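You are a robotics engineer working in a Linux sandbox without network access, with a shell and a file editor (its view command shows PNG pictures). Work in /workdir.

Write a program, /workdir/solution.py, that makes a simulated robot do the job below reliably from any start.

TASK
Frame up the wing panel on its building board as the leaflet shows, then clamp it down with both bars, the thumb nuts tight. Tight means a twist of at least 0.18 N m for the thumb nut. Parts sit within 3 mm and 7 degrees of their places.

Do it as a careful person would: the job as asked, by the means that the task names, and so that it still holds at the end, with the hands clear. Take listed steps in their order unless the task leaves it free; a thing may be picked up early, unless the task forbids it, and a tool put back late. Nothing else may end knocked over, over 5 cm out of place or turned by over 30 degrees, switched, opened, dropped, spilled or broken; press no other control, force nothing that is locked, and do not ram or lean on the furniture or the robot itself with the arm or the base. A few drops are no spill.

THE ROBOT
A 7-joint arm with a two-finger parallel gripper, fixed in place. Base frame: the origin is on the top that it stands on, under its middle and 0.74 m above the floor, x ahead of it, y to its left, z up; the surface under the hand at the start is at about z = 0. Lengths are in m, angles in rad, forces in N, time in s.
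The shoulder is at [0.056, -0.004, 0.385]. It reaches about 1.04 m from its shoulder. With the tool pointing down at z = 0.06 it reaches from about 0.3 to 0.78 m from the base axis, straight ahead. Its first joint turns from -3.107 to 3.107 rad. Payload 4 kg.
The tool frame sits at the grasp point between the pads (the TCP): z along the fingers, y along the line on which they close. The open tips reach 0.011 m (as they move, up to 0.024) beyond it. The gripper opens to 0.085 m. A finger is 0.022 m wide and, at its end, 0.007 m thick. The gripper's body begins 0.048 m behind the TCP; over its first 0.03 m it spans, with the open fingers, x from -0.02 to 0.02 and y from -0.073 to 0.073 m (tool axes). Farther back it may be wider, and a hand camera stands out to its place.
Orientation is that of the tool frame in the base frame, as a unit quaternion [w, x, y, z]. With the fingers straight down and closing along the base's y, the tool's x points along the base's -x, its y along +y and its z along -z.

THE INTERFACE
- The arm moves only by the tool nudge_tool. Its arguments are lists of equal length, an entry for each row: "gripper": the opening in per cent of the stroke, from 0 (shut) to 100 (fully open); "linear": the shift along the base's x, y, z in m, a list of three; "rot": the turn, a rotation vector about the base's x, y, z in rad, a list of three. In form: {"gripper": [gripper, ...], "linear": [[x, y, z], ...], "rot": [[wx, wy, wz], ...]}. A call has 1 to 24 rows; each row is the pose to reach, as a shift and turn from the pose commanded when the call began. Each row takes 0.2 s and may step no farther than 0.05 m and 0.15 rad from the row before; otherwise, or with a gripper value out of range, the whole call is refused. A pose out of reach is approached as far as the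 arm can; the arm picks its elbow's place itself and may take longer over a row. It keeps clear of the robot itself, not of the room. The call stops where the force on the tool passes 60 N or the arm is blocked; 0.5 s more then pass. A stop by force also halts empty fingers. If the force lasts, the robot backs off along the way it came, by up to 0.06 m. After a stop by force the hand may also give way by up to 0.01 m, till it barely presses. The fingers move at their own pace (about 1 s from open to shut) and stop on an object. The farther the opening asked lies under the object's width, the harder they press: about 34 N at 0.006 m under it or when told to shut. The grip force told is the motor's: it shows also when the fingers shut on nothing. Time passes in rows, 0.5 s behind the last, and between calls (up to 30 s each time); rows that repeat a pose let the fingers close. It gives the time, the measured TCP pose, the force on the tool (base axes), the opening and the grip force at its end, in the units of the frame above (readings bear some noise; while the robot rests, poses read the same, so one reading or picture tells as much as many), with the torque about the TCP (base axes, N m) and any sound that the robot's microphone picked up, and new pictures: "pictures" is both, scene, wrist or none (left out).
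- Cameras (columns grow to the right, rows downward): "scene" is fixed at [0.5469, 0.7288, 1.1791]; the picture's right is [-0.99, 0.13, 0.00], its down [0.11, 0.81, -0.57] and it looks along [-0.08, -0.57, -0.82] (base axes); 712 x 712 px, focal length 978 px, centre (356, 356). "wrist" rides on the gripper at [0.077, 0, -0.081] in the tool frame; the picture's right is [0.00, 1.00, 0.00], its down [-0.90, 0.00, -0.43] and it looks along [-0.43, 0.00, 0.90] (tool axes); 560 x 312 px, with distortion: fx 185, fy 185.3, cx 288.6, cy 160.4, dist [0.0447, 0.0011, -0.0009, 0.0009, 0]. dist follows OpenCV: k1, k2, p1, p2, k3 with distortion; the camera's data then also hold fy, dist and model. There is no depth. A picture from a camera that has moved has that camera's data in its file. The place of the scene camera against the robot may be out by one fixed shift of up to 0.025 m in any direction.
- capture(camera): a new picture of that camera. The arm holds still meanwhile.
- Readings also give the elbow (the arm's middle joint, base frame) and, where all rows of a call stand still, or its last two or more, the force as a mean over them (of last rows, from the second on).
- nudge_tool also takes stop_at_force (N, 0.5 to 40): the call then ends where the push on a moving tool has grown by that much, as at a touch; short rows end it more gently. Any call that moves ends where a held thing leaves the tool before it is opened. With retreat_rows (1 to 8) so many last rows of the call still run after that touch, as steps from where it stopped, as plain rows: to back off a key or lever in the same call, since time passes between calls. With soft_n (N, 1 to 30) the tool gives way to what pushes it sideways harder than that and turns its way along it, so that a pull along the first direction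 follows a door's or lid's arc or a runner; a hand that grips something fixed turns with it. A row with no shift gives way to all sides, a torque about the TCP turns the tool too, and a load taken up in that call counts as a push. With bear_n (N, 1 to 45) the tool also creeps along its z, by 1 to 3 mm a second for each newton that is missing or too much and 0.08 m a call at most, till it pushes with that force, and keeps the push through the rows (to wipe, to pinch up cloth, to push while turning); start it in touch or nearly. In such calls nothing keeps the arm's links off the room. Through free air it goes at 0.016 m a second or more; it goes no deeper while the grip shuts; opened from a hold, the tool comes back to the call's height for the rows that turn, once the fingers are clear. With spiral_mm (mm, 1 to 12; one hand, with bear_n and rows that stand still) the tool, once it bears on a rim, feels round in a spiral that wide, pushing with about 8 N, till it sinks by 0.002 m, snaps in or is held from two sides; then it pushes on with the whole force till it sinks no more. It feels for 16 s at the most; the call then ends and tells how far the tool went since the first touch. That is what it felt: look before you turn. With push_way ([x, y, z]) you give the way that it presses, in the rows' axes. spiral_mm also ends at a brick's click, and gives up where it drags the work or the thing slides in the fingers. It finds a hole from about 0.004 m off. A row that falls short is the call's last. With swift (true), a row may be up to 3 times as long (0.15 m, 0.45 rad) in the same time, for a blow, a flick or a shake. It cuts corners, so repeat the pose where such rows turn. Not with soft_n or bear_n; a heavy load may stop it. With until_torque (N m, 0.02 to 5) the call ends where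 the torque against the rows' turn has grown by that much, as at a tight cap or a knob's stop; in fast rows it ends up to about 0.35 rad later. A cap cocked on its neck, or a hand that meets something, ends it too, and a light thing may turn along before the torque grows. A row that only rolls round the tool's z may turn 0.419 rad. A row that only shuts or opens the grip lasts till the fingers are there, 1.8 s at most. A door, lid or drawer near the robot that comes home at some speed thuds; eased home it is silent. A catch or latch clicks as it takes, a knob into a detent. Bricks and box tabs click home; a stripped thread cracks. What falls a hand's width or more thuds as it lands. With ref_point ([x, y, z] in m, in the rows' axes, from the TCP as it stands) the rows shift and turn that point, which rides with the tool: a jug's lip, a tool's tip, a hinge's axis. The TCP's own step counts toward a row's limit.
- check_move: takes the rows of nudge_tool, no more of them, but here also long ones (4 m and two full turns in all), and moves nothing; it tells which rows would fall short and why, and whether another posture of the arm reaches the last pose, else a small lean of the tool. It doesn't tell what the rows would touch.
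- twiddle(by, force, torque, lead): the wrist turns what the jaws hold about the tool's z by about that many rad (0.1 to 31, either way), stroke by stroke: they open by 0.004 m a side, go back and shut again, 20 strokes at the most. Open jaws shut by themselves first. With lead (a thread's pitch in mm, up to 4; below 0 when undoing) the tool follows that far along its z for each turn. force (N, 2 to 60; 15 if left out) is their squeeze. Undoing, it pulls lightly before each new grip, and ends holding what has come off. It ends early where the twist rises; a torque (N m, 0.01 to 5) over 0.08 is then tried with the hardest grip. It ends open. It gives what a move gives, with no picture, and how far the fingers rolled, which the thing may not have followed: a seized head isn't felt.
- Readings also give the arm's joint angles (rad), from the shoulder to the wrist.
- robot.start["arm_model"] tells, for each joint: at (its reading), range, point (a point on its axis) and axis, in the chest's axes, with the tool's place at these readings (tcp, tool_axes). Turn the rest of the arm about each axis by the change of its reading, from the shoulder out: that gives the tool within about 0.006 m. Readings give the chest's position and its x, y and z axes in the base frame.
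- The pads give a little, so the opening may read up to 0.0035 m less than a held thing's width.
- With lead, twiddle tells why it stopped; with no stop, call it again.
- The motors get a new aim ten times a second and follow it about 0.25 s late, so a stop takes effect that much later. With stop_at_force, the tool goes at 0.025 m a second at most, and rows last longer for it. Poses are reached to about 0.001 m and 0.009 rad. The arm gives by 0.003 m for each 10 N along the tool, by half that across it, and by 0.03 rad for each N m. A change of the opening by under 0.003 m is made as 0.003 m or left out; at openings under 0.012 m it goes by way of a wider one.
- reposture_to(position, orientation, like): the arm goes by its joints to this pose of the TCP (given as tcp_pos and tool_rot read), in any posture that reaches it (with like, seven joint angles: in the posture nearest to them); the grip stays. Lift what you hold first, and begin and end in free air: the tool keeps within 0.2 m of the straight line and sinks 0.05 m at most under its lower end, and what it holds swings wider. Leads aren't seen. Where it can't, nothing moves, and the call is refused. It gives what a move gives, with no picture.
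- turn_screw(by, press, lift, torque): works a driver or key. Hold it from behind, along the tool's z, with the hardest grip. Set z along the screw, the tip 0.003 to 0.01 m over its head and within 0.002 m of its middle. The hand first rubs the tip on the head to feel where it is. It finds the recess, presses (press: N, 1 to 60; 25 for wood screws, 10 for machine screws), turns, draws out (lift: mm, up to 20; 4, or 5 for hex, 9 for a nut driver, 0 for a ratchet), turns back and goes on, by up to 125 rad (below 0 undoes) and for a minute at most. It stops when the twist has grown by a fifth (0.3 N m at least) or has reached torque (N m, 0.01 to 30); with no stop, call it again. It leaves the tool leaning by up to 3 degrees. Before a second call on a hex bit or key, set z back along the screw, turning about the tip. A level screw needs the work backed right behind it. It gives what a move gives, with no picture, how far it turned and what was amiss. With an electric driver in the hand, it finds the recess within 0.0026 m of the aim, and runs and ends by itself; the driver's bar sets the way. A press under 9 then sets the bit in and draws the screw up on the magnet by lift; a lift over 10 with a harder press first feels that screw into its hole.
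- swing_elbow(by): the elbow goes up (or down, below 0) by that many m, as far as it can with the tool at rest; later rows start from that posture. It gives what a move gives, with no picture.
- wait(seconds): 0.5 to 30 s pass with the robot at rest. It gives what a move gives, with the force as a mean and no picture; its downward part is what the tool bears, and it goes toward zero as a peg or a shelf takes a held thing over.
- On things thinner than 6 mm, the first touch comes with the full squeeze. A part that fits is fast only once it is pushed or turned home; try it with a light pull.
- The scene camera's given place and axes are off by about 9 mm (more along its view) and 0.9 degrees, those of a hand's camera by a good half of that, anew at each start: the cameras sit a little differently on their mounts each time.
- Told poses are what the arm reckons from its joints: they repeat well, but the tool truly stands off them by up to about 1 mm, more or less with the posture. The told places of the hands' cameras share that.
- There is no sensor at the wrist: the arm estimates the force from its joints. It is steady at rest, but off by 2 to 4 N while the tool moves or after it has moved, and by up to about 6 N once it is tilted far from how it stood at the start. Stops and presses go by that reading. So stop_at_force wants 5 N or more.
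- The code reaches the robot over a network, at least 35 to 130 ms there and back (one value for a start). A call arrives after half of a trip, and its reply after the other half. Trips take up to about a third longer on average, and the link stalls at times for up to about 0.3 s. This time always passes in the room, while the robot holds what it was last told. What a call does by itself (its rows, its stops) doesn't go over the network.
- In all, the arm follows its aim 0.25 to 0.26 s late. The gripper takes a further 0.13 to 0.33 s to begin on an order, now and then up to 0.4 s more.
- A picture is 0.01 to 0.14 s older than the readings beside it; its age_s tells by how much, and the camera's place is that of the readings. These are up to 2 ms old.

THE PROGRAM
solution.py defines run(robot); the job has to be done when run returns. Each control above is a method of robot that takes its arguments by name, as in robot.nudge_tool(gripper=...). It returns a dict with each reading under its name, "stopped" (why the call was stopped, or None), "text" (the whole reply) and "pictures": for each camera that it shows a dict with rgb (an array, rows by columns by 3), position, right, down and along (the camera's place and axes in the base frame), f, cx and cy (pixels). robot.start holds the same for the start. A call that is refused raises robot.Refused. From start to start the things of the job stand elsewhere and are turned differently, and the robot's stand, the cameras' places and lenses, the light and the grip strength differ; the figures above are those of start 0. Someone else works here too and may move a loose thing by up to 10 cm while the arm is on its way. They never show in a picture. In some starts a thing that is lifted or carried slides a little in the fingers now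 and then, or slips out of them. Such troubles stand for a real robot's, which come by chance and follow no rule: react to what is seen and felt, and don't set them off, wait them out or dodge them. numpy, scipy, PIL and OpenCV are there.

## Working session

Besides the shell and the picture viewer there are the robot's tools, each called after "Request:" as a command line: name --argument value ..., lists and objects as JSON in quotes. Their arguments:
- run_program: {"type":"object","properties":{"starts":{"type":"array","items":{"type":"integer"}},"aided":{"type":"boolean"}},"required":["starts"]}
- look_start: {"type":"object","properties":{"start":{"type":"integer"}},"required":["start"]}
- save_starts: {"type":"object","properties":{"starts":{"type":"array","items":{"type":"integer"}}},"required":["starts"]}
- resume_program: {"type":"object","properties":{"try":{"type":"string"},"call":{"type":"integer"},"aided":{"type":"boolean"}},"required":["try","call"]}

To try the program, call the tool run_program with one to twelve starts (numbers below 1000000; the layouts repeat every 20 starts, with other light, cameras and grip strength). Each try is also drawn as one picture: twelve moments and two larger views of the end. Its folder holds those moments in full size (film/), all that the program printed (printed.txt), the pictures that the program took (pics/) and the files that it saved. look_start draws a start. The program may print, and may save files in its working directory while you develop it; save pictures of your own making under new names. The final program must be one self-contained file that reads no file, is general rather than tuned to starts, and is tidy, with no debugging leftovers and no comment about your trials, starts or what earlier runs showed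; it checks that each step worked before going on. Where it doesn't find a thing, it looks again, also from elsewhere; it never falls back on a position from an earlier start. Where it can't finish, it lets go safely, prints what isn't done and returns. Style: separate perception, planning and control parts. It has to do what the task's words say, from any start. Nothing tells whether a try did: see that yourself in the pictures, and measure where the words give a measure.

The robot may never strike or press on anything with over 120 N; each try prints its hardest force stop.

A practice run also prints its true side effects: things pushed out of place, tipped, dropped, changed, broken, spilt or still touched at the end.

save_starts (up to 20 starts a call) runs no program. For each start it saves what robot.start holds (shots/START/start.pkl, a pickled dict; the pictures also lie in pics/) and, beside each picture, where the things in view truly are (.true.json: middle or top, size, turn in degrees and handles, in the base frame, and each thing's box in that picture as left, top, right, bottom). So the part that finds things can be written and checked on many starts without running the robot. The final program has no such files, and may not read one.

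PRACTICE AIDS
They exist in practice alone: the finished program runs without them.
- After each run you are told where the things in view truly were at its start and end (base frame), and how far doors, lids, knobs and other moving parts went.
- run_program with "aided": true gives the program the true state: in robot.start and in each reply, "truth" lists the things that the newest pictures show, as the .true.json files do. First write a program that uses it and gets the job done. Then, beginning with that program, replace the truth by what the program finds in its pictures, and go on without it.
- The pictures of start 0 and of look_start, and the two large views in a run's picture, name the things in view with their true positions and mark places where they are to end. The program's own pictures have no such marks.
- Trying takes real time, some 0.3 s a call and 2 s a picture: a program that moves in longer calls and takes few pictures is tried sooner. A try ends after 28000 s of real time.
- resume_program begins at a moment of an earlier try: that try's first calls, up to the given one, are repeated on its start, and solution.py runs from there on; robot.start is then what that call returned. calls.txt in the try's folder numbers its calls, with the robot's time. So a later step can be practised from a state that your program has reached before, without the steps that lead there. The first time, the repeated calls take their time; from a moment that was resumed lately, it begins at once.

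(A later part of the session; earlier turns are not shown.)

```bash
cd /workdir; wc -l src/*; cat src/a_geometry.py src/b_kit.py
```

```text
  166 src/a_geometry.py
  179 src/b_kit.py
  520 src/c_perception.py
  194 src/d_planning.py
  131 src/e_control.py
  154 src/f_lookout.py
  164 src/g_builder.py
 1508 total
"""Frames up the wing panel on its building board, then clamps it with two bars and thumb nuts.

Poses are 4x4 matrices in the board frame: x along the span toward the tip, y toward the trailing
edge, z up from the table. Outlines and sizes of the kit are written in millimetres.
"""
import contextlib
import functools
import itertools
from collections import namedtuple
from dataclasses import dataclass

import cv2
import numpy as np
from numpy.linalg import inv, norm
from scipy import ndimage
from scipy.optimize import least_squares
from scipy.spatial import ConvexHull
from scipy.spatial.transform import Rotation

MM = 0.001
DEG = np.pi / 180
X, Y, Z = np.eye(3)


class Trouble(Exception):
    """A step could not be done."""


# ======================================================================================
# Geometry
# ======================================================================================

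def pose(shift=(0, 0, 0), turn=(0, 0, 0)):
    matrix = np.eye(4)
    matrix[:3, :3] = cv2.Rodrigues(np.array(turn, float))[0]
    matrix[:3, 3] = shift
    return matrix


def pose_from_axes(position, axes):
    left, _, right = np.linalg.svd(np.array(axes, float).T)
    matrix = pose(position)
    matrix[:3, :3] = left @ right
    return matrix


def turn_of(matrix):
    return Rotation.from_matrix(matrix[:3, :3]).as_rotvec()


def twist_of(matrix):
    return np.r_[matrix[:3, 3], turn_of(matrix)]


def twisted(twist):
    return pose(twist[:3], twist[3:])


def apply(matrix, points):
    return np.asarray(points) @ matrix[:3, :3].T + matrix[:3, 3]


def raised(matrix, height):
    return pose(height * Z) @ matrix


def moved_to(matrix, position):
    return pose(position - matrix[:3, 3]) @ matrix


def unit(vectors):
    return vectors / (norm(vectors, axis=-1, keepdims=True) + 1e-12)


def wrapped(angle):
    return (angle + np.pi) % (2 * np.pi) - np.pi


def heading_of(vector):
    return np.arctan2(vector[1], vector[0])


def direction(heading):
    return np.array([np.cos(heading), np.sin(heading), 0])


def tool_pose(position, heading, tilt=(0, 0, 0)):
    """The tool pointing down with its camera on the side of the heading, and then tilted."""
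    return pose(position, tilt) @ pose(turn=heading * Z) @ pose(turn=np.pi * X)


def heading_and_tilt(tool):
    tilt = unit(np.cross(-Z, tool[:3, 2])) * np.arccos(np.clip(-tool[2, 2], -1, 1))
    return heading_of((pose(turn=-tilt) @ tool)[:3, 0]), tilt


class Prism:
    """A convex outline across one axis, drawn out along that axis from low to high."""

    def __init__(self, axis, low, high, outline):
        outline = np.array(outline, float)
        outline = outline[ConvexHull(outline).vertices]
        area, *moments = (cv2.moments(np.float32(outline))[key] for key in ("m00", "m10", "m01"))
        self.volume = area * (high - low)
        self.centroid = np.insert(np.divide(moments, area), axis, (low + high) / 2) * MM
        outline = outline * MM
        lower, upper = (np.insert(outline, axis, level * MM, axis=1) for level in (low, high))
        step = np.roll(outline, -1, axis=0) - outline
        sides = np.insert(unit(step[:, ::-1] * (1, -1)), axis, 0, axis=1)
        cap = np.eye(3)[axis]
        self.corners = np.vstack([lower, upper])
        self.normals = np.vstack([sides, -cap, cap])
        self.levels = (self.corners @ self.normals.T).max(axis=0)
        self.edges = []
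        for i, side in enumerate(sides):
            j = (i + 1) % len(sides)
            self.edges += [(lower[i], lower[j], side, -cap), (upper[i], upper[j], side, cap),
                           (lower[j], upper[j], side, sides[j])]


def box(xs, ys, zs):
    return Prism(2, *zs, list(itertools.product(xs, ys)))


def cylinder(x, y, diameter, zs, sides=8):
    angles = (np.arange(sides) + 0.5) * 2 * np.pi / sides
    return Prism(2, *zs, (x, y) + diameter / 2 * np.c_[np.cos(angles), np.sin(angles)])


class Solids:
    """Placed prisms, stacked so that rays and gaps are worked out for all of them at once."""

    def __init__(self, placed):
        corners = max(len(prism.corners) for prism, _ in placed)
        faces = max(len(prism.levels) for prism, _ in placed)
        self.corners = np.array([np.resize(apply(at, prism.corners), (corners, 3))
                                 for prism, at in placed])
        self.normals = np.array([np.resize(prism.normals @ at[:3, :3].T, (faces, 3))
                                 for prism, at in placed])
        self.levels = (self.corners @ self.normals.transpose(0, 2, 1)).max(axis=1)

    def entry(self, origin, rays, grow=0.0):
        """Where each ray enters each solid, as a share of the ray; infinite if it misses."""
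        rate = self.normals @ rays.T
        rate[np.abs(rate) < 1e-12] = 1e-12
        share = (self.levels + grow - self.normals @ origin)[..., None] / rate
        enter = np.where(rate < 0, share, 0).max(axis=1)
        leave = np.where(rate > 0, share, np.inf).min(axis=1)
        return np.where(enter < leave, enter, np.inf)

    def gap(self, prisms, at):
        """A lower bound for the distance from these solids to the prisms placed at a pose."""
        gaps = []
        for prism in prisms:
            corners = apply(at, prism.corners)
            normals = prism.normals @ at[:3, :3].T
            ours = ((self.normals @ corners.T).min(axis=2) - self.levels).max(axis=1)
            theirs = (self.corners @ normals.T).min(axis=1) - (corners @ normals.T).max(axis=0)
            gaps.append(np.maximum(ours, theirs.max(axis=1)).min())
        return min(gaps)


def placed(prisms, at=np.eye(4)):
    return [(prism, at) for prism in prisms]



# ======================================================================================
# The kit, the workplace and the hand
# ======================================================================================

# A way for a part to rest: turn takes its frame to one with z up, in which the rest is given.
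Stance = namedtuple("Stance", "turn width height hold")


class Kind:
    """A kind of part. Its frame is at its middle, with the axes that it has on the board.

    colour names the paint that shows it best and gives the range of its redness. along is its long
    axis. hold tells where on that axis, and how high, the fingertips take it. symmetries are the
    turns that leave it as it is.
    """

    def __init__(self, name, prisms, colour, along, hold, symmetries=()):
        self.name, self.prisms = name, prisms
        self.paint, *self.redness = colour
        self.along, self.across = along, 1 - along
        self.axis = np.eye(3)[along]
        self.symmetries = [pose()] + [pose(turn=turn) for turn in symmetries]
        self.corners = np.vstack([prism.corners for prism in prisms])
        self.size = np.ptp(self.corners, axis=0)
        self.length, self.width, self.height = self.size[[along, 1 - along, 2]]
        self.ends = np.outer((-0.5, 0.5), self.length * self.axis)
        self.upright = Stance(pose(), self.width, self.height,
                              (hold[0] * self.axis + hold[1] * Z) * MM)
        self.stances = [self.upright]
        balance = self.axis * np.average([prism.centroid for prism in prisms], axis=0,
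                                         weights=[prism.volume for prism in prisms])
        for quarters in (1, 2, 3):
            width, height = np.roll((self.width, self.height), quarters)
            self.stances.append(Stance(pose(turn=quarters * np.pi / 2 * self.axis), width, height,
                                       balance - (height / 2 + MM) * Z))
        samples = []
        for start, end, face, other_face in (edge for prism in prisms for edge in prism.edges):
            count = int(np.clip(norm(end - start) / (3 * MM), 2, 40))
            samples += [(start + (end - start) * share, unit(end - start), face, other_face)
                        for share in (np.arange(count) + 1) / (count + 1)]
        self.points, self.tangents, self.faces, self.other_faces = np.swapaxes(samples, 0, 1)


@dataclass(eq=False)
class Part:
    kind: Kind
    pose: np.ndarray

    @property
    def middle(self):
        return self.pose[:3, 3]

    @property
    def solids(self):
        return placed(self.kind.prisms, self.pose)

    @property
    def stance(self):
        return max(self.kind.stances, key=lambda stance: (self.pose @ stance.turn)[2, 2])

    def covers(self, point):
        """Whether a point lies in the part, or over or under it."""
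        level = np.r_[point[:2], self.middle[2]]
        return (np.abs(apply(inv(self.pose), level)) < self.kind.size / 2 + 5 * MM).all()


def solids_of(parts):
    return [solid for part in parts for solid in part.solids]


def spar_prisms(height):
    floor = -height / 2
    return [box((-193, 164), (-1.5, 1.5), (floor, -floor)),
            box((164, 193), (-1.5, 1.5), (floor, floor + 4)),
            box((170.5, 180.5), (-1.5, 1.5), (floor + 4, floor + 11))]


def strip_prisms(*section):
    return [Prism(0, -177, 177, section)]


LIGHT_WOOD, DARK_WOOD = ("warm", 0.1, 0.54), ("warm", 0.54, 0.73)
RED, GOLD, GREEN = ("warm", 0.73, 1.2), ("warm", 0.0, 0.54), ("green", -np.inf, np.inf)
HALF_TURNS = np.pi * np.eye(3)
RIB_PRISMS = [Prism(0, -1.5, 1.5, [
    (-51, -9.5), (51, -9.5), (51, -2), (34, 2.5), (19, 5.8), (3, 8.5), (-11, 9.5), (-21, 9.5),
    (-30, 8.6), (-38, 6.8), (-45, 4.3), (-51, 1)])]
TIP_PRISMS = [Prism(2, -5, 5, [
    (-18.5, 56), (-18.5, -56), (-2.3, -53.9), (9.5, -44.4), (16.4, -29.2), (18.6, -7.8),
    (17.6, 18.3), (11.5, 38.6), (-0.1, 50.9)])]

MAIN_SPAR = Kind("main spar", spar_prisms(16), DARK_WOOD, 0, (0, -6))
REAR_SPAR = Kind("rear spar", spar_prisms(11), LIGHT_WOOD, 0, (0, -4.5))
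TRAILING_EDGE = Kind("trailing edge", strip_prisms((-11, -3.5), (11, -3.5), (11, -2), (-11, 3.5)),
                     LIGHT_WOOD, 0, (0, -6.5))
LEADING_EDGE = Kind("leading edge", strip_prisms((3, -5.25), (3, 5.25), (0, 4.5), (-2.3, 2),
                                                 (-3, -1), (-3, -5.25)), LIGHT_WOOD, 0, (4, -6))
STRINGER = Kind("top stringer", [box((-177, 177), (-2.5, 2.5), (-3.5, 3.5))], RED, 0, (4, -5.5),
                HALF_TURNS)
ROOT_RIB = Kind("root rib", RIB_PRISMS, DARK_WOOD, 1, (4, -1.5))
WING_RIB = Kind("wing rib", RIB_PRISMS, LIGHT_WOOD, 1, (4, -3))
TIP_BLOCK = Kind("tip block", TIP_PRISMS, LIGHT_WOOD, 1, (22, 1))
BAR = Kind("bar", [box((-7, 7), (-86, 86), (-4, 4))], GREEN, 1, (0, -2), HALF_TURNS)
NUT = Kind("thumb nut", [cylinder(0, 0, 26, (-3.5, 6.5), sides=16), cylinder(0, 0, 14, (-6.5, -3.5))],
           GOLD, 1, (0, -2), [np.pi * Z])

RIB_STATIONS = np.arange(-187, 156, 38)
POST_STATIONS = (-130, 98)
PIN_Y, STUD_Y, STUD_TOP = -69, 85, 57

# The leaflet's steps, in their order: what goes in, and where its middle ends.
SEATS = [Part(kind, pose(np.array(middle) * MM)) for kind, middle in [
    (MAIN_SPAR, (-4, -21, 26)),
    (REAR_SPAR, (-4, 29, 23.5)),
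    (TRAILING_EDGE, (-20, 62.2, 21.5)),
    *((ROOT_RIB, (x, 0, 27.5)) for x in RIB_STATIONS[:2]),
    *((WING_RIB, (x, 0, 27.5)) for x in RIB_STATIONS[2:]),
    (LEADING_EDGE, (-20, -54, 23.25)),
    (STRINGER, (-20, 0, 32.5)),
    (TIP_BLOCK, (179, 2.9, 27)),
    *((BAR, (x, 8, 41)) for x in POST_STATIONS),
    *((NUT, (x, STUD_Y, 51.5)) for x in POST_STATIONS)]]

BOARD_X, BOARD_Y, BOARD_TOP, BOARD_RIM = (-207, 208), (-84, 99), 12, 4
# Lines printed on the plan, as (place, width).
RIB_LINES = [(x, 3) for x in RIB_STATIONS]
SPAN_LINES = [(-54, 6), (-21, 3), (0, 5), (29, 3), (62.2, 22)]
JIG_BLOCKS = [box((-205, -197.3), (-60, 75), (12, 25)),
              *(box((x - 4, x + 4), (-62.7, 78.6), (12, 23)) for x in POST_STATIONS),
              *(box((x, x + 8), (y - 5, y + 5), (12, 25))
                for x, y in ((157.3, -54), (157.3, 62), (189.3, -21), (189.3, 29)))]
POSTS = [cylinder(x, y, diameter, zs) for x in POST_STATIONS
         for y, top in ((PIN_Y, 50), (STUD_Y, STUD_TOP))
         for diameter, zs in ((12, (12, 37)), (6.5, (37, top)))]
BOARD = placed([box(BOARD_X, BOARD_Y, (0, BOARD_TOP)), *JIG_BLOCKS, *POSTS])
# What is as brown as the parts: the board's rim and the lines for the root ribs.
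BROWN_PATCHES = placed([
    *(box((x, x + way * BOARD_RIM), BOARD_Y, (0, BOARD_TOP)) for x, way in zip(BOARD_X, (1, -1))),
    *(box(BOARD_X, (y, y + way * BOARD_RIM), (0, BOARD_TOP)) for y, way in zip(BOARD_Y, (1, -1))),
    *(box((x - 1.5, x + 1.5), (-51, 51), (BOARD_TOP - 0.1, BOARD_TOP)) for x in RIB_STATIONS[:2])])
TABLE = placed([box((-2000, 2000), (-2000, 2000), (-50, 0))])

STROKE, FINGER_WIDTH = 85 * MM, 22 * MM
WRIST = np.array([0, 0, -309.5]) * MM
EYE = np.array([77, 0, -81]) * MM
HAND_BODY = [box((-42, 42), (-45, 45), (-320, -75)), box((-62, -30), (-22, 22), (-100, -55)),
             box((40, 102), (-25, 25), (-120, -68)), box((0, 82), (-47, 47), (-165, -112))]
ROBOT_STAND = [box((-100, 122), (-132, 222), (55, 102)), cylinder(0, 50, 190, (0, 55)),
               cylinder(60, 0, 110, (100, 440)), cylinder(-60, 170, 90, (100, 1200))]


def backdrop(foot, end):
    """The leaflet's stand, from the line of its foot to its end, and the wall behind it."""
    stand = Prism(0, -900, 0, [(0, 0), (100, 285), (200, 0), (200, 285)])
    return placed([stand, box((-1500, 1500), (135, 400), (0, 1500))], pose((end, foot, 0)))


def tip_reach(opening):
    """How far the fingertips reach beyond the TCP."""
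    link = 57 * MM
    return np.sqrt(link ** 2 - (opening / 2 - 5 * MM) ** 2) - 32.8 * MM


@functools.lru_cache(maxsize=None)
def finger_prisms(opening):
    inner, tip = opening / 2 / MM, tip_reach(opening) / MM
    prisms = []
    for side in (1, -1):
        outlines = (
            (11, itertools.product((inner, inner + 7), (tip - 38, tip))),
            (7, itertools.product((inner + 7, inner + 13), (tip - 44, tip - 6))),
            (17, [(inner + 2.5, tip - 35), (inner + 14, tip - 35), (20, -90), (6, -90)]),
            (12, [(inner + 12, tip - 44), (inner + 30, tip - 42), (inner + 33, tip - 50),
                  (max(66, inner + 30), -66), (30, -90)]))
        prisms += [Prism(0, -half, half, np.array(list(outline)) * (side, 1))
                   for half, outline in outlines]
    return prisms
```

```bash
cd /workdir; cat src/c_perception.py
```

```text
# ======================================================================================
# Perception
# ======================================================================================

# A picture with the readings beside it: the tool's told pose, the joint angles and the opening.
Shot = namedtuple("Shot", "camera picture tool joints opening")


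def told_camera(picture):
    return pose_from_axes(picture["position"], [picture[key] for key in ("right", "down", "along")])


def project(picture, camera, points):
    """The pixels of points, and which of them are within the picture."""
    local = (points - camera[:3, 3]) @ camera[:3, :3]
    x, y = np.moveaxis(local[..., :2] / np.maximum(local[..., 2:], 1e-3), -1, 0)
    k1, k2, p1, p2, k3 = picture.get("dist", np.zeros(5))
    r2 = np.minimum(x * x + y * y, 9.0)
    radial = 1 + r2 * (k1 + r2 * (k2 + r2 * k3))
    column = picture["cx"] + picture["f"] * (x * radial + 2 * p1 * x * y + p2 * (r2 + 2 * x * x))
    row = picture["cy"] + picture.get("fy", picture["f"]) * (
        y * radial + p1 * (r2 + 2 * y * y) + 2 * p2 * x * y)
    height, width = picture["rgb"].shape[:2]
    within = (local[..., 2] > 0.02) & (column > 3) & (column < width - 4)
    return np.stack([column, row], axis=-1), within & (row > 3) & (row < height - 4)


def sample(image, pixels):
    return ndimage.map_coordinates(image, [pixels[..., 1], pixels[..., 0]], order=1, mode="nearest")


def ground_grid(middle, half_size, step):
    xs, ys = (centre + np.arange(-half, half, step) for centre, half in zip(middle, half_size))
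    return np.stack(np.broadcast_arrays(xs[None, :], ys[:, None], 0.0), axis=-1)


def rectify(image, pixels):
    return cv2.remap(image, pixels.astype(np.float32), None, cv2.INTER_LINEAR)


def peaks(profiles, offsets):
    """The place and height of each profile's top, and whether that lies clear of the ends."""
    rows = np.arange(len(profiles))
    best = profiles.argmax(axis=1)
    inner = np.clip(best, 1, len(offsets) - 2)
    before, top, after = (profiles[rows, inner + k] for k in (-1, 0, 1))
    shift = np.clip(0.5 * (before - after) / (before - 2 * top + after - 1e-12), -1, 1)
    return offsets[inner] + shift * (offsets[1] - offsets[0]), top, best == inner


def jacobian(function):
    """The derivative of a function of a small twist."""
    here = function(np.zeros(6))
    return np.stack([(function(1e-6 * axis) - here) / 1e-6 for axis in np.eye(6)], axis=-1)


def robust_step(slopes, misses, scale, noise, prior_miss, prior_spread):
    """The step that best removes the misses, with outliers discounted, and its information."""
    step = np.zeros(slopes.shape[1])
    for _ in range(8):
        weights = 1 / (1 + ((misses - slopes @ step) / scale) ** 2) ** 2 / noise ** 2
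        information = slopes.T @ (slopes * weights[:, None]) + np.diag(prior_spread ** -2.0)
        step = np.linalg.solve(information,
                               slopes.T @ (weights * misses) + prior_miss / prior_spread ** 2)
    return step, information


class Plan:
    """Finds the building board in a picture by what is printed on it."""

    Sighting = namedtuple("Sighting", "camera information matches")
    STEP = 3 * MM

    def __init__(self):
        marks = [(x, y, 1, 0, width) for x, width in RIB_LINES for y in range(-47, 48, 4)
                 if all(abs(y - line) > 4 for line, _ in SPAN_LINES)]
        marks += [(x, y, 0, 1, width) for y, width in SPAN_LINES for x in range(-183, 152, 4)
                  if abs(x - RIB_STATIONS).min() > 5 and min(abs(x - s) for s in POST_STATIONS) > 8]
        marks = np.array(marks, float)
        self.points = np.insert(marks[:, :2], 2, BOARD_TOP, axis=1) * MM
        self.across = np.insert(marks[:, 2:4], 2, 0, axis=1)
        self.half_widths = marks[:, 4] * MM / 2
        self.template, self.template_corner = self._draw()

    def _draw(self):
        """The board from above, as warmth and lightness."""
        corner = np.array([BOARD_X[0], BOARD_Y[0]]) - 9
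        image = np.zeros((BOARD_Y[1] + 9 - corner[1], BOARD_X[1] + 9 - corner[0], 2), np.float32)

        def fill(xs, ys, look):
            (left, top), (right, bottom) = np.round(np.c_[xs, ys] - corner).astype(int)
            image[top:bottom, left:right] = look

        image[:] = -0.05, 0.55
        fill(BOARD_X, BOARD_Y, (0.45, 0.55))
        inset = np.array([BOARD_RIM, -BOARD_RIM])
        fill(BOARD_X + inset, BOARD_Y + inset, (0, 1))
        for y, width in SPAN_LINES:
            fill((-197, 157), (y - width / 2, y + width / 2), (-0.13, 0.85))
        for x, width in RIB_LINES:
            fill((x - width / 2, x + width / 2), (-51, 51), (0.4 if x < -130 else -0.3, 0.45))
        for block in JIG_BLOCKS:
            low, high = block.corners.min(axis=0) / MM, block.corners.max(axis=0) / MM
            fill((low[0], high[0]), (low[1], high[1]), (-0.35, 0.6))
        shrink = MM / self.STEP
        small = cv2.resize(image, None, fx=shrink, fy=shrink, interpolation=cv2.INTER_AREA)
        return self._sharpened(small), (corner + 0.5 / shrink) * MM

    @staticmethod
    def _sharpened(image):
        band = cv2.GaussianBlur(image, (0, 0), 1.0) - cv2.GaussianBlur(image, (0, 0), 5.0)
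        return band * np.float32([1, 0.25])

    def _guesses(self, picture, camera, middle, radius, yaws, lifts):
        """The best matching camera poses, for a board turned by any of the yaws."""
        rgb = cv2.GaussianBlur(picture["rgb"].astype(np.float32), (0, 0), 0.8)
        light = rgb.mean(axis=2)
        looks = np.dstack([(rgb[..., 0] - rgb[..., 2]) / (rgb[..., 0] + rgb[..., 2] + 40),
                           light / np.percentile(light, 98)]).astype(np.float32)
        grid = ground_grid((0, 0), (radius + 0.23, radius + 0.11), self.STEP) + BOARD_TOP * MM * Z
        guesses = []
        for yaw, lift in itertools.product(yaws, lifts):
            frame = pose((*middle, lift), yaw * Z)
            pixels, _ = project(picture, inv(frame) @ camera, grid)
            scores = cv2.matchTemplate(self._sharpened(rectify(looks, pixels)), self.template,
                                       cv2.TM_CCORR)
            _, score, _, (column, row) = cv2.minMaxLoc(scores)
            board = frame @ pose((*(grid[row, column, :2] - self.template_corner), 0))
            guesses.append((score, inv(board) @ camera))
        return [guess for _, guess in sorted(guesses, key=lambda entry: -entry[0])[:4]]

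    def _measure(self, picture, camera, reach):
        """Which marks are seen, where, and the picture's direction across each."""
        red = picture["rgb"][..., 0] / np.float32(255)
        along = np.cross(self.across, Z)
        pixels, within = project(picture, camera, self.points)
        zoom = norm(project(picture, camera, self.points + MM * self.across)[0] - pixels, axis=1)
        offsets = np.linspace(-reach, reach, 41)

        def shade(place):
            line = self.points[:, None] + self.across[:, None] * (place[:, None] + offsets)[..., None]
            return sum(sample(red, project(picture, camera, line + k * MM * along[:, None])[0])
                       for k in (-1.2, 0, 1.2)) / 3

        margin = np.maximum(0.6, 0.8 / np.maximum(zoom, 0.2)) * MM
        sides = np.array([shade(side * (self.half_widths + margin))
                          - shade(side * (self.half_widths - margin)) for side in (1, -1)])
        depth = ndimage.gaussian_filter1d(sides.sum(axis=0), 0.4 * MM / np.ptp(offsets[:2]), axis=1)
        place, _, clear = peaks(depth, offsets)
        weak, strong = np.sort(sides[:, np.arange(len(depth)), depth.argmax(axis=1)], axis=0)
        seen = within & clear & (zoom > 0.4) & (weak > 0.03) & (weak > 0.55 * strong)
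        found = (self.points + self.across * place[:, None])[seen]
        pixels = project(picture, camera, found)[0]
        tangents = unit(project(picture, camera, found + MM * along[seen])[0] - pixels)
        return seen, pixels, tangents[:, ::-1] * (1, -1)

    def refine(self, picture, camera, reaches=(7, 4, 2, 1.5, 1.5)):
        """The camera's pose that puts the plan's lines on the picture's, or None."""
        for reach in reaches:
            seen, pixels, normals = self._measure(picture, camera, reach * MM)
            if seen.sum() < 60:
                return None

            def places(twist):
                shown = project(picture, camera @ twisted(twist), self.points[seen])[0]
                return ((shown - pixels) * normals).sum(axis=1)

            slopes, misses = jacobian(places), -places(np.zeros(6))
            step, information = robust_step(slopes, misses, 0.4 * reach, 0.4, np.zeros(6),
                                            np.full(6, 0.03))
            camera = camera @ twisted(step)
        good = np.abs(misses - slopes @ step) < 0.4
        if min((good & (self.across[seen, axis] > 0)).sum() for axis in (0, 1)) < 35:
            return None
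        return self.Sighting(camera, information, good.sum())

    def search(self, picture, camera, middle, radius, yaws, lifts=(0,)):
        """The best sighting of a board within a radius of the middle, or None."""
        sightings = [self.refine(picture, guess)
                     for guess in self._guesses(picture, camera, middle, radius, yaws, lifts)]
        return max(filter(None, sightings), key=lambda sighting: sighting.matches, default=None)

    @staticmethod
    def paper_colour(sightings):
        """The colour of bare paper in pairs of a shot and a sighting."""
        spots = np.array([(x, y, BOARD_TOP) for x in RIB_STATIONS[:-1] + 19
                          for y in (-40, -11, 14, 40) if x not in POST_STATIONS]) * MM
        colours = []
        for shot, seen in sightings:
            pixels, within = project(shot.picture, seen.camera, spots)
            columns, rows = pixels[within].round().astype(int).T
            colours.extend(shot.picture["rgb"][rows, columns].astype(float))
        colours = np.array([colour for colour in colours if colour.min() > 0.75 * colour.max() > 60])
        unclipped = colours[colours.max(axis=1) < 250]
        colours = unclipped if len(unclipped) >= 8 else colours
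        return np.median(colours / colours[:, 1:2], axis=0) * np.median(colours[:, 1])


class Calibration:
    """Where the board stands, how the hand's camera sits, and how far the joints read off."""

    # Spreads of the camera's mount, of the board's pose and of the joints' offsets.
    SPREAD = np.r_[[0.007] * 3, [0.01] * 3, 0.03, 0.03, 0.0005, 0.0003, 0.0003, 0.05, [0.0015] * 7]
    SIGHTING_FLOOR = np.diag(np.r_[[0.0001] * 3, [0.0003] * 3] ** 2)

    def __init__(self, chain, board):
        self.chain, self.board = chain, board
        self.mount, self.offsets = np.eye(4), np.zeros(7)
        self.scene_camera = None
        self.white = {}

    def from_told(self, joints):
        """Takes told poses at about these joint angles to the board frame."""
        tool, slopes = self.chain.forward(joints)
        error = slopes @ self.offsets
        return inv(self.board) @ pose(tool[:3, 3] + error[:3], error[3:]) @ pose(-tool[:3, 3])

    def camera(self, shot):
        if shot.camera == "scene":
            return self.scene_camera
        return self.from_told(shot.joints) @ told_camera(shot.picture) @ self.mount

    def fit(self, sightings):
        """Fits itself to pairs of a wrist shot and a sighting; gives each pair's miss."""
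        level = pose((*self.board[:2, 3], 0), heading_of(self.board[:3, 0]) * Z)
        weights = [np.linalg.cholesky(inv(inv(seen.information) + self.SIGHTING_FLOOR)).T
                   for _, seen in sightings]

        def misses(scaled):
            values = scaled * self.SPREAD
            self.mount, self.offsets = twisted(values[:6]), values[12:]
            self.board = level @ twisted(values[6:12])
            return [twist_of(inv(seen.camera) @ self.camera(shot)) for shot, seen in sightings]

        def residuals(scaled):
            return np.concatenate([w @ miss for w, miss in zip(weights, misses(scaled))] + [scaled])

        best = least_squares(residuals, np.zeros(len(self.SPREAD)), diff_step=None).x
        best = least_squares(residuals, best, loss="soft_l1", f_scale=2.0).x
        return norm(np.array(misses(best))[:, :3], axis=1)


class View:
    """A calibrated picture, with the paints that make the parts stand out from their ground."""

    def __init__(self, shot, calibration):
        self.picture, self.camera = shot.picture, calibration.camera(shot)
        self.eye = self.camera[:3, 3]
        self.tool = calibration.from_told(shot.joints) @ shot.tool
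        self.rgb = cv2.GaussianBlur(shot.picture["rgb"].astype(np.float32), (0, 0), 0.5)
        self.rgb /= calibration.white[shot.camera]
        red, green, blue = np.moveaxis(self.rgb, -1, 0)
        rival = np.maximum(red, blue)
        self.paints = {"warm": (red - blue) / (red + blue + 0.4),
                       "green": 1.5 * (green - rival) / (green + rival + 0.4)}
        hand = finger_prisms(round(shot.opening, 3)) + (HAND_BODY if shot.camera == "scene" else [])
        self.hand = Solids(placed(hand, self.tool))
        self.hand_mask = self.mask(placed(hand, self.tool), 2)

    def project(self, points):
        return project(self.picture, self.camera, points)

    def without(self, image, solids):
        """An image of this view, blank (NaN) where it shows the hand or the solids."""
        return np.where(self.hand_mask | self.mask(solids, 2), np.float32(np.nan), image)

    def mask(self, solids, grow):
        """The pixels that placed prisms cover, widened by some pixels."""
        covered = np.zeros(self.rgb.shape[:2], np.uint8)
        shares = np.linspace(0, 1, 9)[:, None, None]
        for prism, at in solids:
            starts, ends = (apply(at, [edge[k] for edge in prism.edges]) for k in (0, 1))
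            points = starts + shares * (ends - starts)
            ahead = (points - self.eye) @ self.camera[:3, 2] > 0.01
            pixels = np.clip(self.project(points)[0], -2000, 2000).round().astype(np.int32)
            pieces = [pixels[k:k + 2][ahead[k:k + 2]] for k in range(8)]
            if np.ptp(prism.corners, axis=0).max() < 0.15:
                pieces = [pixels[ahead]]
            for piece in pieces:
                if len(piece) > 2:
                    cv2.fillConvexPoly(covered, cv2.convexHull(piece), 1)
        return cv2.dilate(covered, np.ones((2 * grow + 1,) * 2, np.uint8)) > 0



class Surroundings:
    """What may hide a part in a picture, or stand behind it in the same paint."""

    def __init__(self, parts, paint):
        self.alike = Solids(BROWN_PATCHES + solids_of(p for p in parts if p.kind.paint == paint))
        self.hiding = Solids(BOARD + solids_of(parts))


class Outline:
    """The points of a part's silhouette that a view shows against a plain ground."""

    LEAST_CONTRAST = 0.035

    def __init__(self, view, part, surroundings):
        kind, self.view, self.paint = part.kind, view, view.paints[part.kind.paint]
        rays = kind.points - apply(inv(part.pose), view.eye)
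        rim = ((kind.faces * rays).sum(axis=1) < 0) != ((kind.other_faces * rays).sum(axis=1) < 0)
        outward = unit(np.cross(rays, kind.tangents))
        outward *= np.sign((outward * (kind.faces + kind.other_faces)).sum(axis=1))[:, None]
        rim &= view.project(apply(part.pose, kind.points))[1]
        points, outward = kind.points[rim], outward[rim]
        pixel = norm(rays[rim], axis=1, keepdims=True) / view.picture["f"]
        inner, outer = (apply(part.pose, points + k * pixel * outward) - view.eye for k in (-1, 2))
        plain = np.isinf(Solids(part.solids).entry(view.eye, outer).min(axis=0))
        plain &= np.isinf(surroundings.alike.entry(view.eye, outer, 0.7 * MM).min(axis=0))
        for solids, ray in itertools.product((surroundings.hiding, view.hand), (inner, outer)):
            plain &= solids.entry(view.eye, ray, 0.5 * MM).min(axis=0) > 0.985
        self.points, self.outward = points[plain], outward[plain]
        self.tangents = kind.tangents[rim][plain]

    def measure(self, at, reach):
        """How many pixels out each edge lies, whether it shows, and its motion with the part."""
        here, along, out = (self.view.project(apply(at, self.points + 0.2 * MM * way))[0]
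                            for way in (0, self.tangents, self.outward))
        normals = unit(along - here)[:, ::-1] * (1, -1)
        zoom = ((out - here) * normals).sum(axis=1, keepdims=True) / (0.2 * MM)
        normals *= np.sign(zoom)
        offsets = np.arange(-reach - 1, reach + 1.1, 0.5)
        profiles = sample(self.paint, here[:, None] + offsets[:, None] * normals[:, None])
        drops, offsets = profiles[:, :-4] - profiles[:, 4:], offsets[2:-2]
        places, contrast, clear = peaks(drops * (1 - 0.3 * (offsets / reach) ** 2), offsets)
        for _ in range(2):
            places += self._off_middle(here + places[:, None] * normals, normals)
        slopes = np.abs(zoom) * np.hstack([self.outward, np.cross(self.points, self.outward)])
        return places, clear & (contrast > self.LEAST_CONTRAST), slopes

    def _off_middle(self, pixels, normals):
        """How far beyond each pixel the colour is halfway from the part's to the ground's."""
        line = pixels[:, None] + np.linspace(-1.5, 1.5, 5)[:, None] * normals[:, None]
        colours = np.stack([sample(self.view.rgb[..., k], line) for k in range(3)], axis=-1)
        change = colours[:, 0] - colours[:, -1]
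        middle = colours[:, 1:-1].mean(axis=1) - colours[:, [0, -1]].mean(axis=1)
        return np.clip(3 * (middle * change).sum(axis=1) / (norm(change, axis=1) ** 2 + 0.003), -0.5, 0.5)


Fit = namedtuple("Fit", "part support matches doubt")


def fit_part(guess, views, others, spread, reaches=(6, 4, 2.5, 2.5)):
    """Moves a guessed part onto its edges in the views, by about the spread (in its own axes).

    support is the share of its outline that the views bear out; doubt is what is left of the spread.
    """
    surroundings = Surroundings(others, guess.kind.paint)
    spread = np.r_[spread, [0.4] * len(views)]
    at, swell = guess.pose, np.zeros(len(views))
    for reach in reaches:
        outlines = [Outline(view, Part(guess.kind, at), surroundings) for view in views]
        places, shown, slopes = map(np.concatenate, zip(*(o.measure(at, reach) for o in outlines)))
        which = np.repeat(np.eye(len(views)), [len(o.points) for o in outlines], axis=0)
        slopes, misses = np.hstack([slopes, which]), places - which @ swell
        step, information = robust_step(slopes[shown], misses[shown], 0.45 * reach, 0.8,
                                        np.r_[twist_of(inv(at) @ guess.pose), -swell], spread)
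        at, swell = at @ twisted(step[:6]), swell + step[6:]
    good = shown & (np.abs(misses - slopes @ step) < 0.9)
    return Fit(Part(guess.kind, at), good.sum() / max(len(good), 1), good.sum(),
               np.sqrt(np.diag(inv(information)))[:6])


def rest_fit(guess, views, others, play):
    """Fits a part that lies within some play of a guess, and as squarely as the views allow."""
    kind, at = guess.kind, guess.pose
    spread = np.r_[[play] * 3, [play / max(kind.length / 2, 0.04)] * 3]
    spread[3 + kind.along] = 3 * DEG
    fits = [fit_part(guess, views, others, spread)]
    for axis in (kind.along, kind.across):
        lean = wrapped(4 * np.arctan2(at[2, (axis + 1) % 3], at[2, (axis + 2) % 3])) / 4
        if abs(lean) > 15 * DEG or abs(at[2, axis]) > 0.9:
            break
        at = at @ pose(turn=-lean * np.eye(3)[axis])
        spread[3 + axis] = 0.01 * DEG
        fits.append(fit_part(Part(kind, at), views, others, spread))
    return max(zip(fits, (0, 0.12, 0.17)), key=lambda pair: pair[0].support + pair[1])[0]


def best_views(part, views, count):
    """The views that show the most of a part, and show it largest."""
    points = apply(part.pose, part.kind.points[::3])

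    def worth(view):
        pixels, within = view.project(points)
        columns, rows = pixels[within].astype(int).T
        return (~view.hand_mask[rows, columns] / norm(points[within] - view.eye, axis=1) ** 2).sum()

    return sorted(views, key=worth, reverse=True)[:count]


def lay_flat(views, images, grid):
    """Each view's image on a level grid of points; blank (NaN) where it has no steep look at them."""
    coarse, flats = grid[::4, ::4], []
    for view, image in zip(views, images):
        pixels, within = view.project(coarse)
        pixels[~within | (unit(view.eye - coarse)[..., 2] < 0.55)] = np.nan
        pixels = cv2.warpAffine(np.float32(pixels), np.diag([4.0, 4, 0])[:2], grid.shape[1::-1],
                                borderValue=(np.nan,) * 2)
        flats.append(np.where(np.isnan(pixels[..., 0]), np.nan, rectify(image, pixels)))
    return np.array(flats)


def consensus(flats, share):
    """The value that all but a share of the flats reach; blank where under two have one."""
    count = np.isfinite(flats).sum(axis=0)
    level = np.take_along_axis(np.sort(flats, axis=0), np.int32(count * share)[None], axis=0)[0]
    return np.where(count >= 2, level, np.nan)


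Blob = namedtuple("Blob", "middle heading length width")


def find_blobs(views, paint, known, middle, half_size, heights):
    """Patches at the given heights that have the paint in most of the views that see them."""
    step = 1.5 * MM
    grid = ground_grid(middle, half_size, step)
    images = [view.without(view.paints[paint], BROWN_PATCHES + solids_of(known)) for view in views]
    blobs = []
    for height in heights:
        level = consensus(lay_flat(views, images, grid + height * Z), 0.25)
        for least in (0.035, 0.07, 0.14):
            contours, _ = cv2.findContours(np.uint8(level > least), cv2.RETR_EXTERNAL,
                                           cv2.CHAIN_APPROX_NONE)
            for centre, sides, angle in map(cv2.minAreaRect, contours):
                blobs.append(Blob(grid[0, 0] + (*np.multiply(centre, step), height),
                                  (angle + 90 * (sides[1] > sides[0])) * DEG,
                                  (max(sides) + 1) * step, (min(sides) + 1) * step))
    return [blob for blob in blobs if blob.length > 0.015]


def redness_of(blob, views):
    """Where a blob's hue lies between yellow (0) and red (1)."""
    points = blob.middle + np.linspace(-0.4, 0.4, 25)[:, None] * blob.length * direction(blob.heading)
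    colours = [np.zeros((1, 3))]
    for view in views:
        pixels, within = view.project(points)
        columns, rows = pixels[within & (unit(view.eye - points)[:, 2] > 0.8)].round().astype(int).T
        colours.append(view.rgb[rows, columns][view.paints["warm"][rows, columns] > 0.1])
    red, green, blue = np.concatenate(colours).sum(axis=0)
    return (red - green) / (red - blue + 1e-9)


def best_guess(kind, middle, heading, rolls, views, others, sway):
    """The best fit of a part that lies along a heading, either way round and at any of the rolls.

    Of equal fits, the one most as on the board wins.
    """
    yaw = wrapped(2 * (heading - kind.along * np.pi / 2)) / 2
    spread = [6 * MM] * 3 + [sway, sway, 4 * DEG]
    guesses, fits = [], []
    for roll, flip in itertools.product(rolls, (0, np.pi)):
        guess = pose(middle, (yaw + flip) * Z) @ pose(turn=roll * kind.axis)
        if not any(np.allclose(guess, other @ twin) for other in guesses for twin in kind.symmetries):
            guesses.append(guess)
            fit = fit_part(Part(kind, guess), views, others, spread)
            fits.append((fit.support + 0.12 * (flip == 0) + 0.03 * (roll == 0), fit))
    return max(fits, key=lambda pair: pair[0])[1]


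def identify(blobs, kind, views, known, rolls=(0,), sway=2 * DEG):
    """Fits for the parts of a kind that the blobs turn out to be, the surest first."""
    widths = [kind.width * abs(np.cos(roll)) + kind.height * abs(np.sin(roll)) for roll in rolls]
    fits, tried = [], []
    for blob in sorted(blobs, key=lambda blob: abs(blob.length - kind.length - 3 * MM)):
        sure = [fit.part for fit in fits if fit.support > 0.8]
        if (abs(blob.length - kind.length) < 9 * MM + 0.01 * kind.length
                and min(widths) - 5 * MM < blob.width < max(widths) + 13 * MM
                and sum(norm((blob.middle - other)[:2]) < 9 * MM for other in tried) < 5
                and not any(part.covers(blob.middle) for part in sure)
                and kind.redness[0] < redness_of(blob, views) < kind.redness[1]):
            tried.append(blob.middle)
            nearest = best_views(Part(kind, pose(blob.middle, (blob.heading - kind.along * np.pi / 2) * Z)), views, 7)
            fit = best_guess(kind, blob.middle, blob.heading, rolls, nearest, known + sure, sway)
            if fit.support > 0.55 and fit.matches > 30:
                fits.append(fit)
    distinct = []
    for fit in sorted(fits, key=lambda fit: -fit.support):
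        if not any(other.part.covers(fit.part.middle) for other in distinct):
            distinct.append(fit)
    return distinct


def find_parts(kinds, views, known, middle, half_size, heights, **freedom):
    """The parts of the given kinds that the views show in an area, other than the known ones."""
    found = []
    for paint in sorted({kind.paint for kind in kinds}):
        blobs = find_blobs(views, paint, known, middle, half_size, heights)
        for kind in sorted(kinds, key=lambda kind: -kind.length):
            if kind.paint == paint:
                free = [blob for blob in blobs if not any(part.covers(blob.middle) for part in found)]
                found += [fit.part for fit in identify(free, kind, views, known + found, **freedom)]
    return found


def find_leaflet(views, beyond):
    """Where the leaflet's foot runs along the table and where it ends, or None.

    Its footprint is where no view shows the table's own tint.
    """
    grid = ground_grid((0.15, beyond + 0.08), (0.35, 0.08), 2 * MM)
    images = [view.without(cv2.blur(view.paints["warm"], (3, 3)), []) for view in views]
    tint = consensus(lay_flat(views, images, grid), 0.0)
    foreign = np.nan_to_num(tint - np.nanpercentile(tint, 30), nan=1) > 0.03
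    rows = np.flatnonzero(foreign[:, 50:150].mean(axis=1) < 0.5)
    if not len(rows) or rows[-1] > len(grid) - 10:
        return None
    band = foreign[rows[-1] + 10:rows[-1] + 50].mean(axis=0)
    x, y, _ = grid[rows[-1] + 1, np.cumsum(band - 0.5).argmax()]
    return y, x


def is_bare(views, spot, half_size):
    """Whether the views show plain table, and nothing else, around a spot."""
    grid = ground_grid(spot[:2], np.add(half_size, 5 * MM), 2 * MM)
    images = [view.without(np.log(view.rgb[..., 2] + 0.05), []) for view in views]
    steps = np.hypot(*np.gradient(lay_flat(views, images, grid), axis=(1, 2)))
    return bool((consensus(steps, 0.5)[1:-5, 1:-5] < 0.07).all())
```

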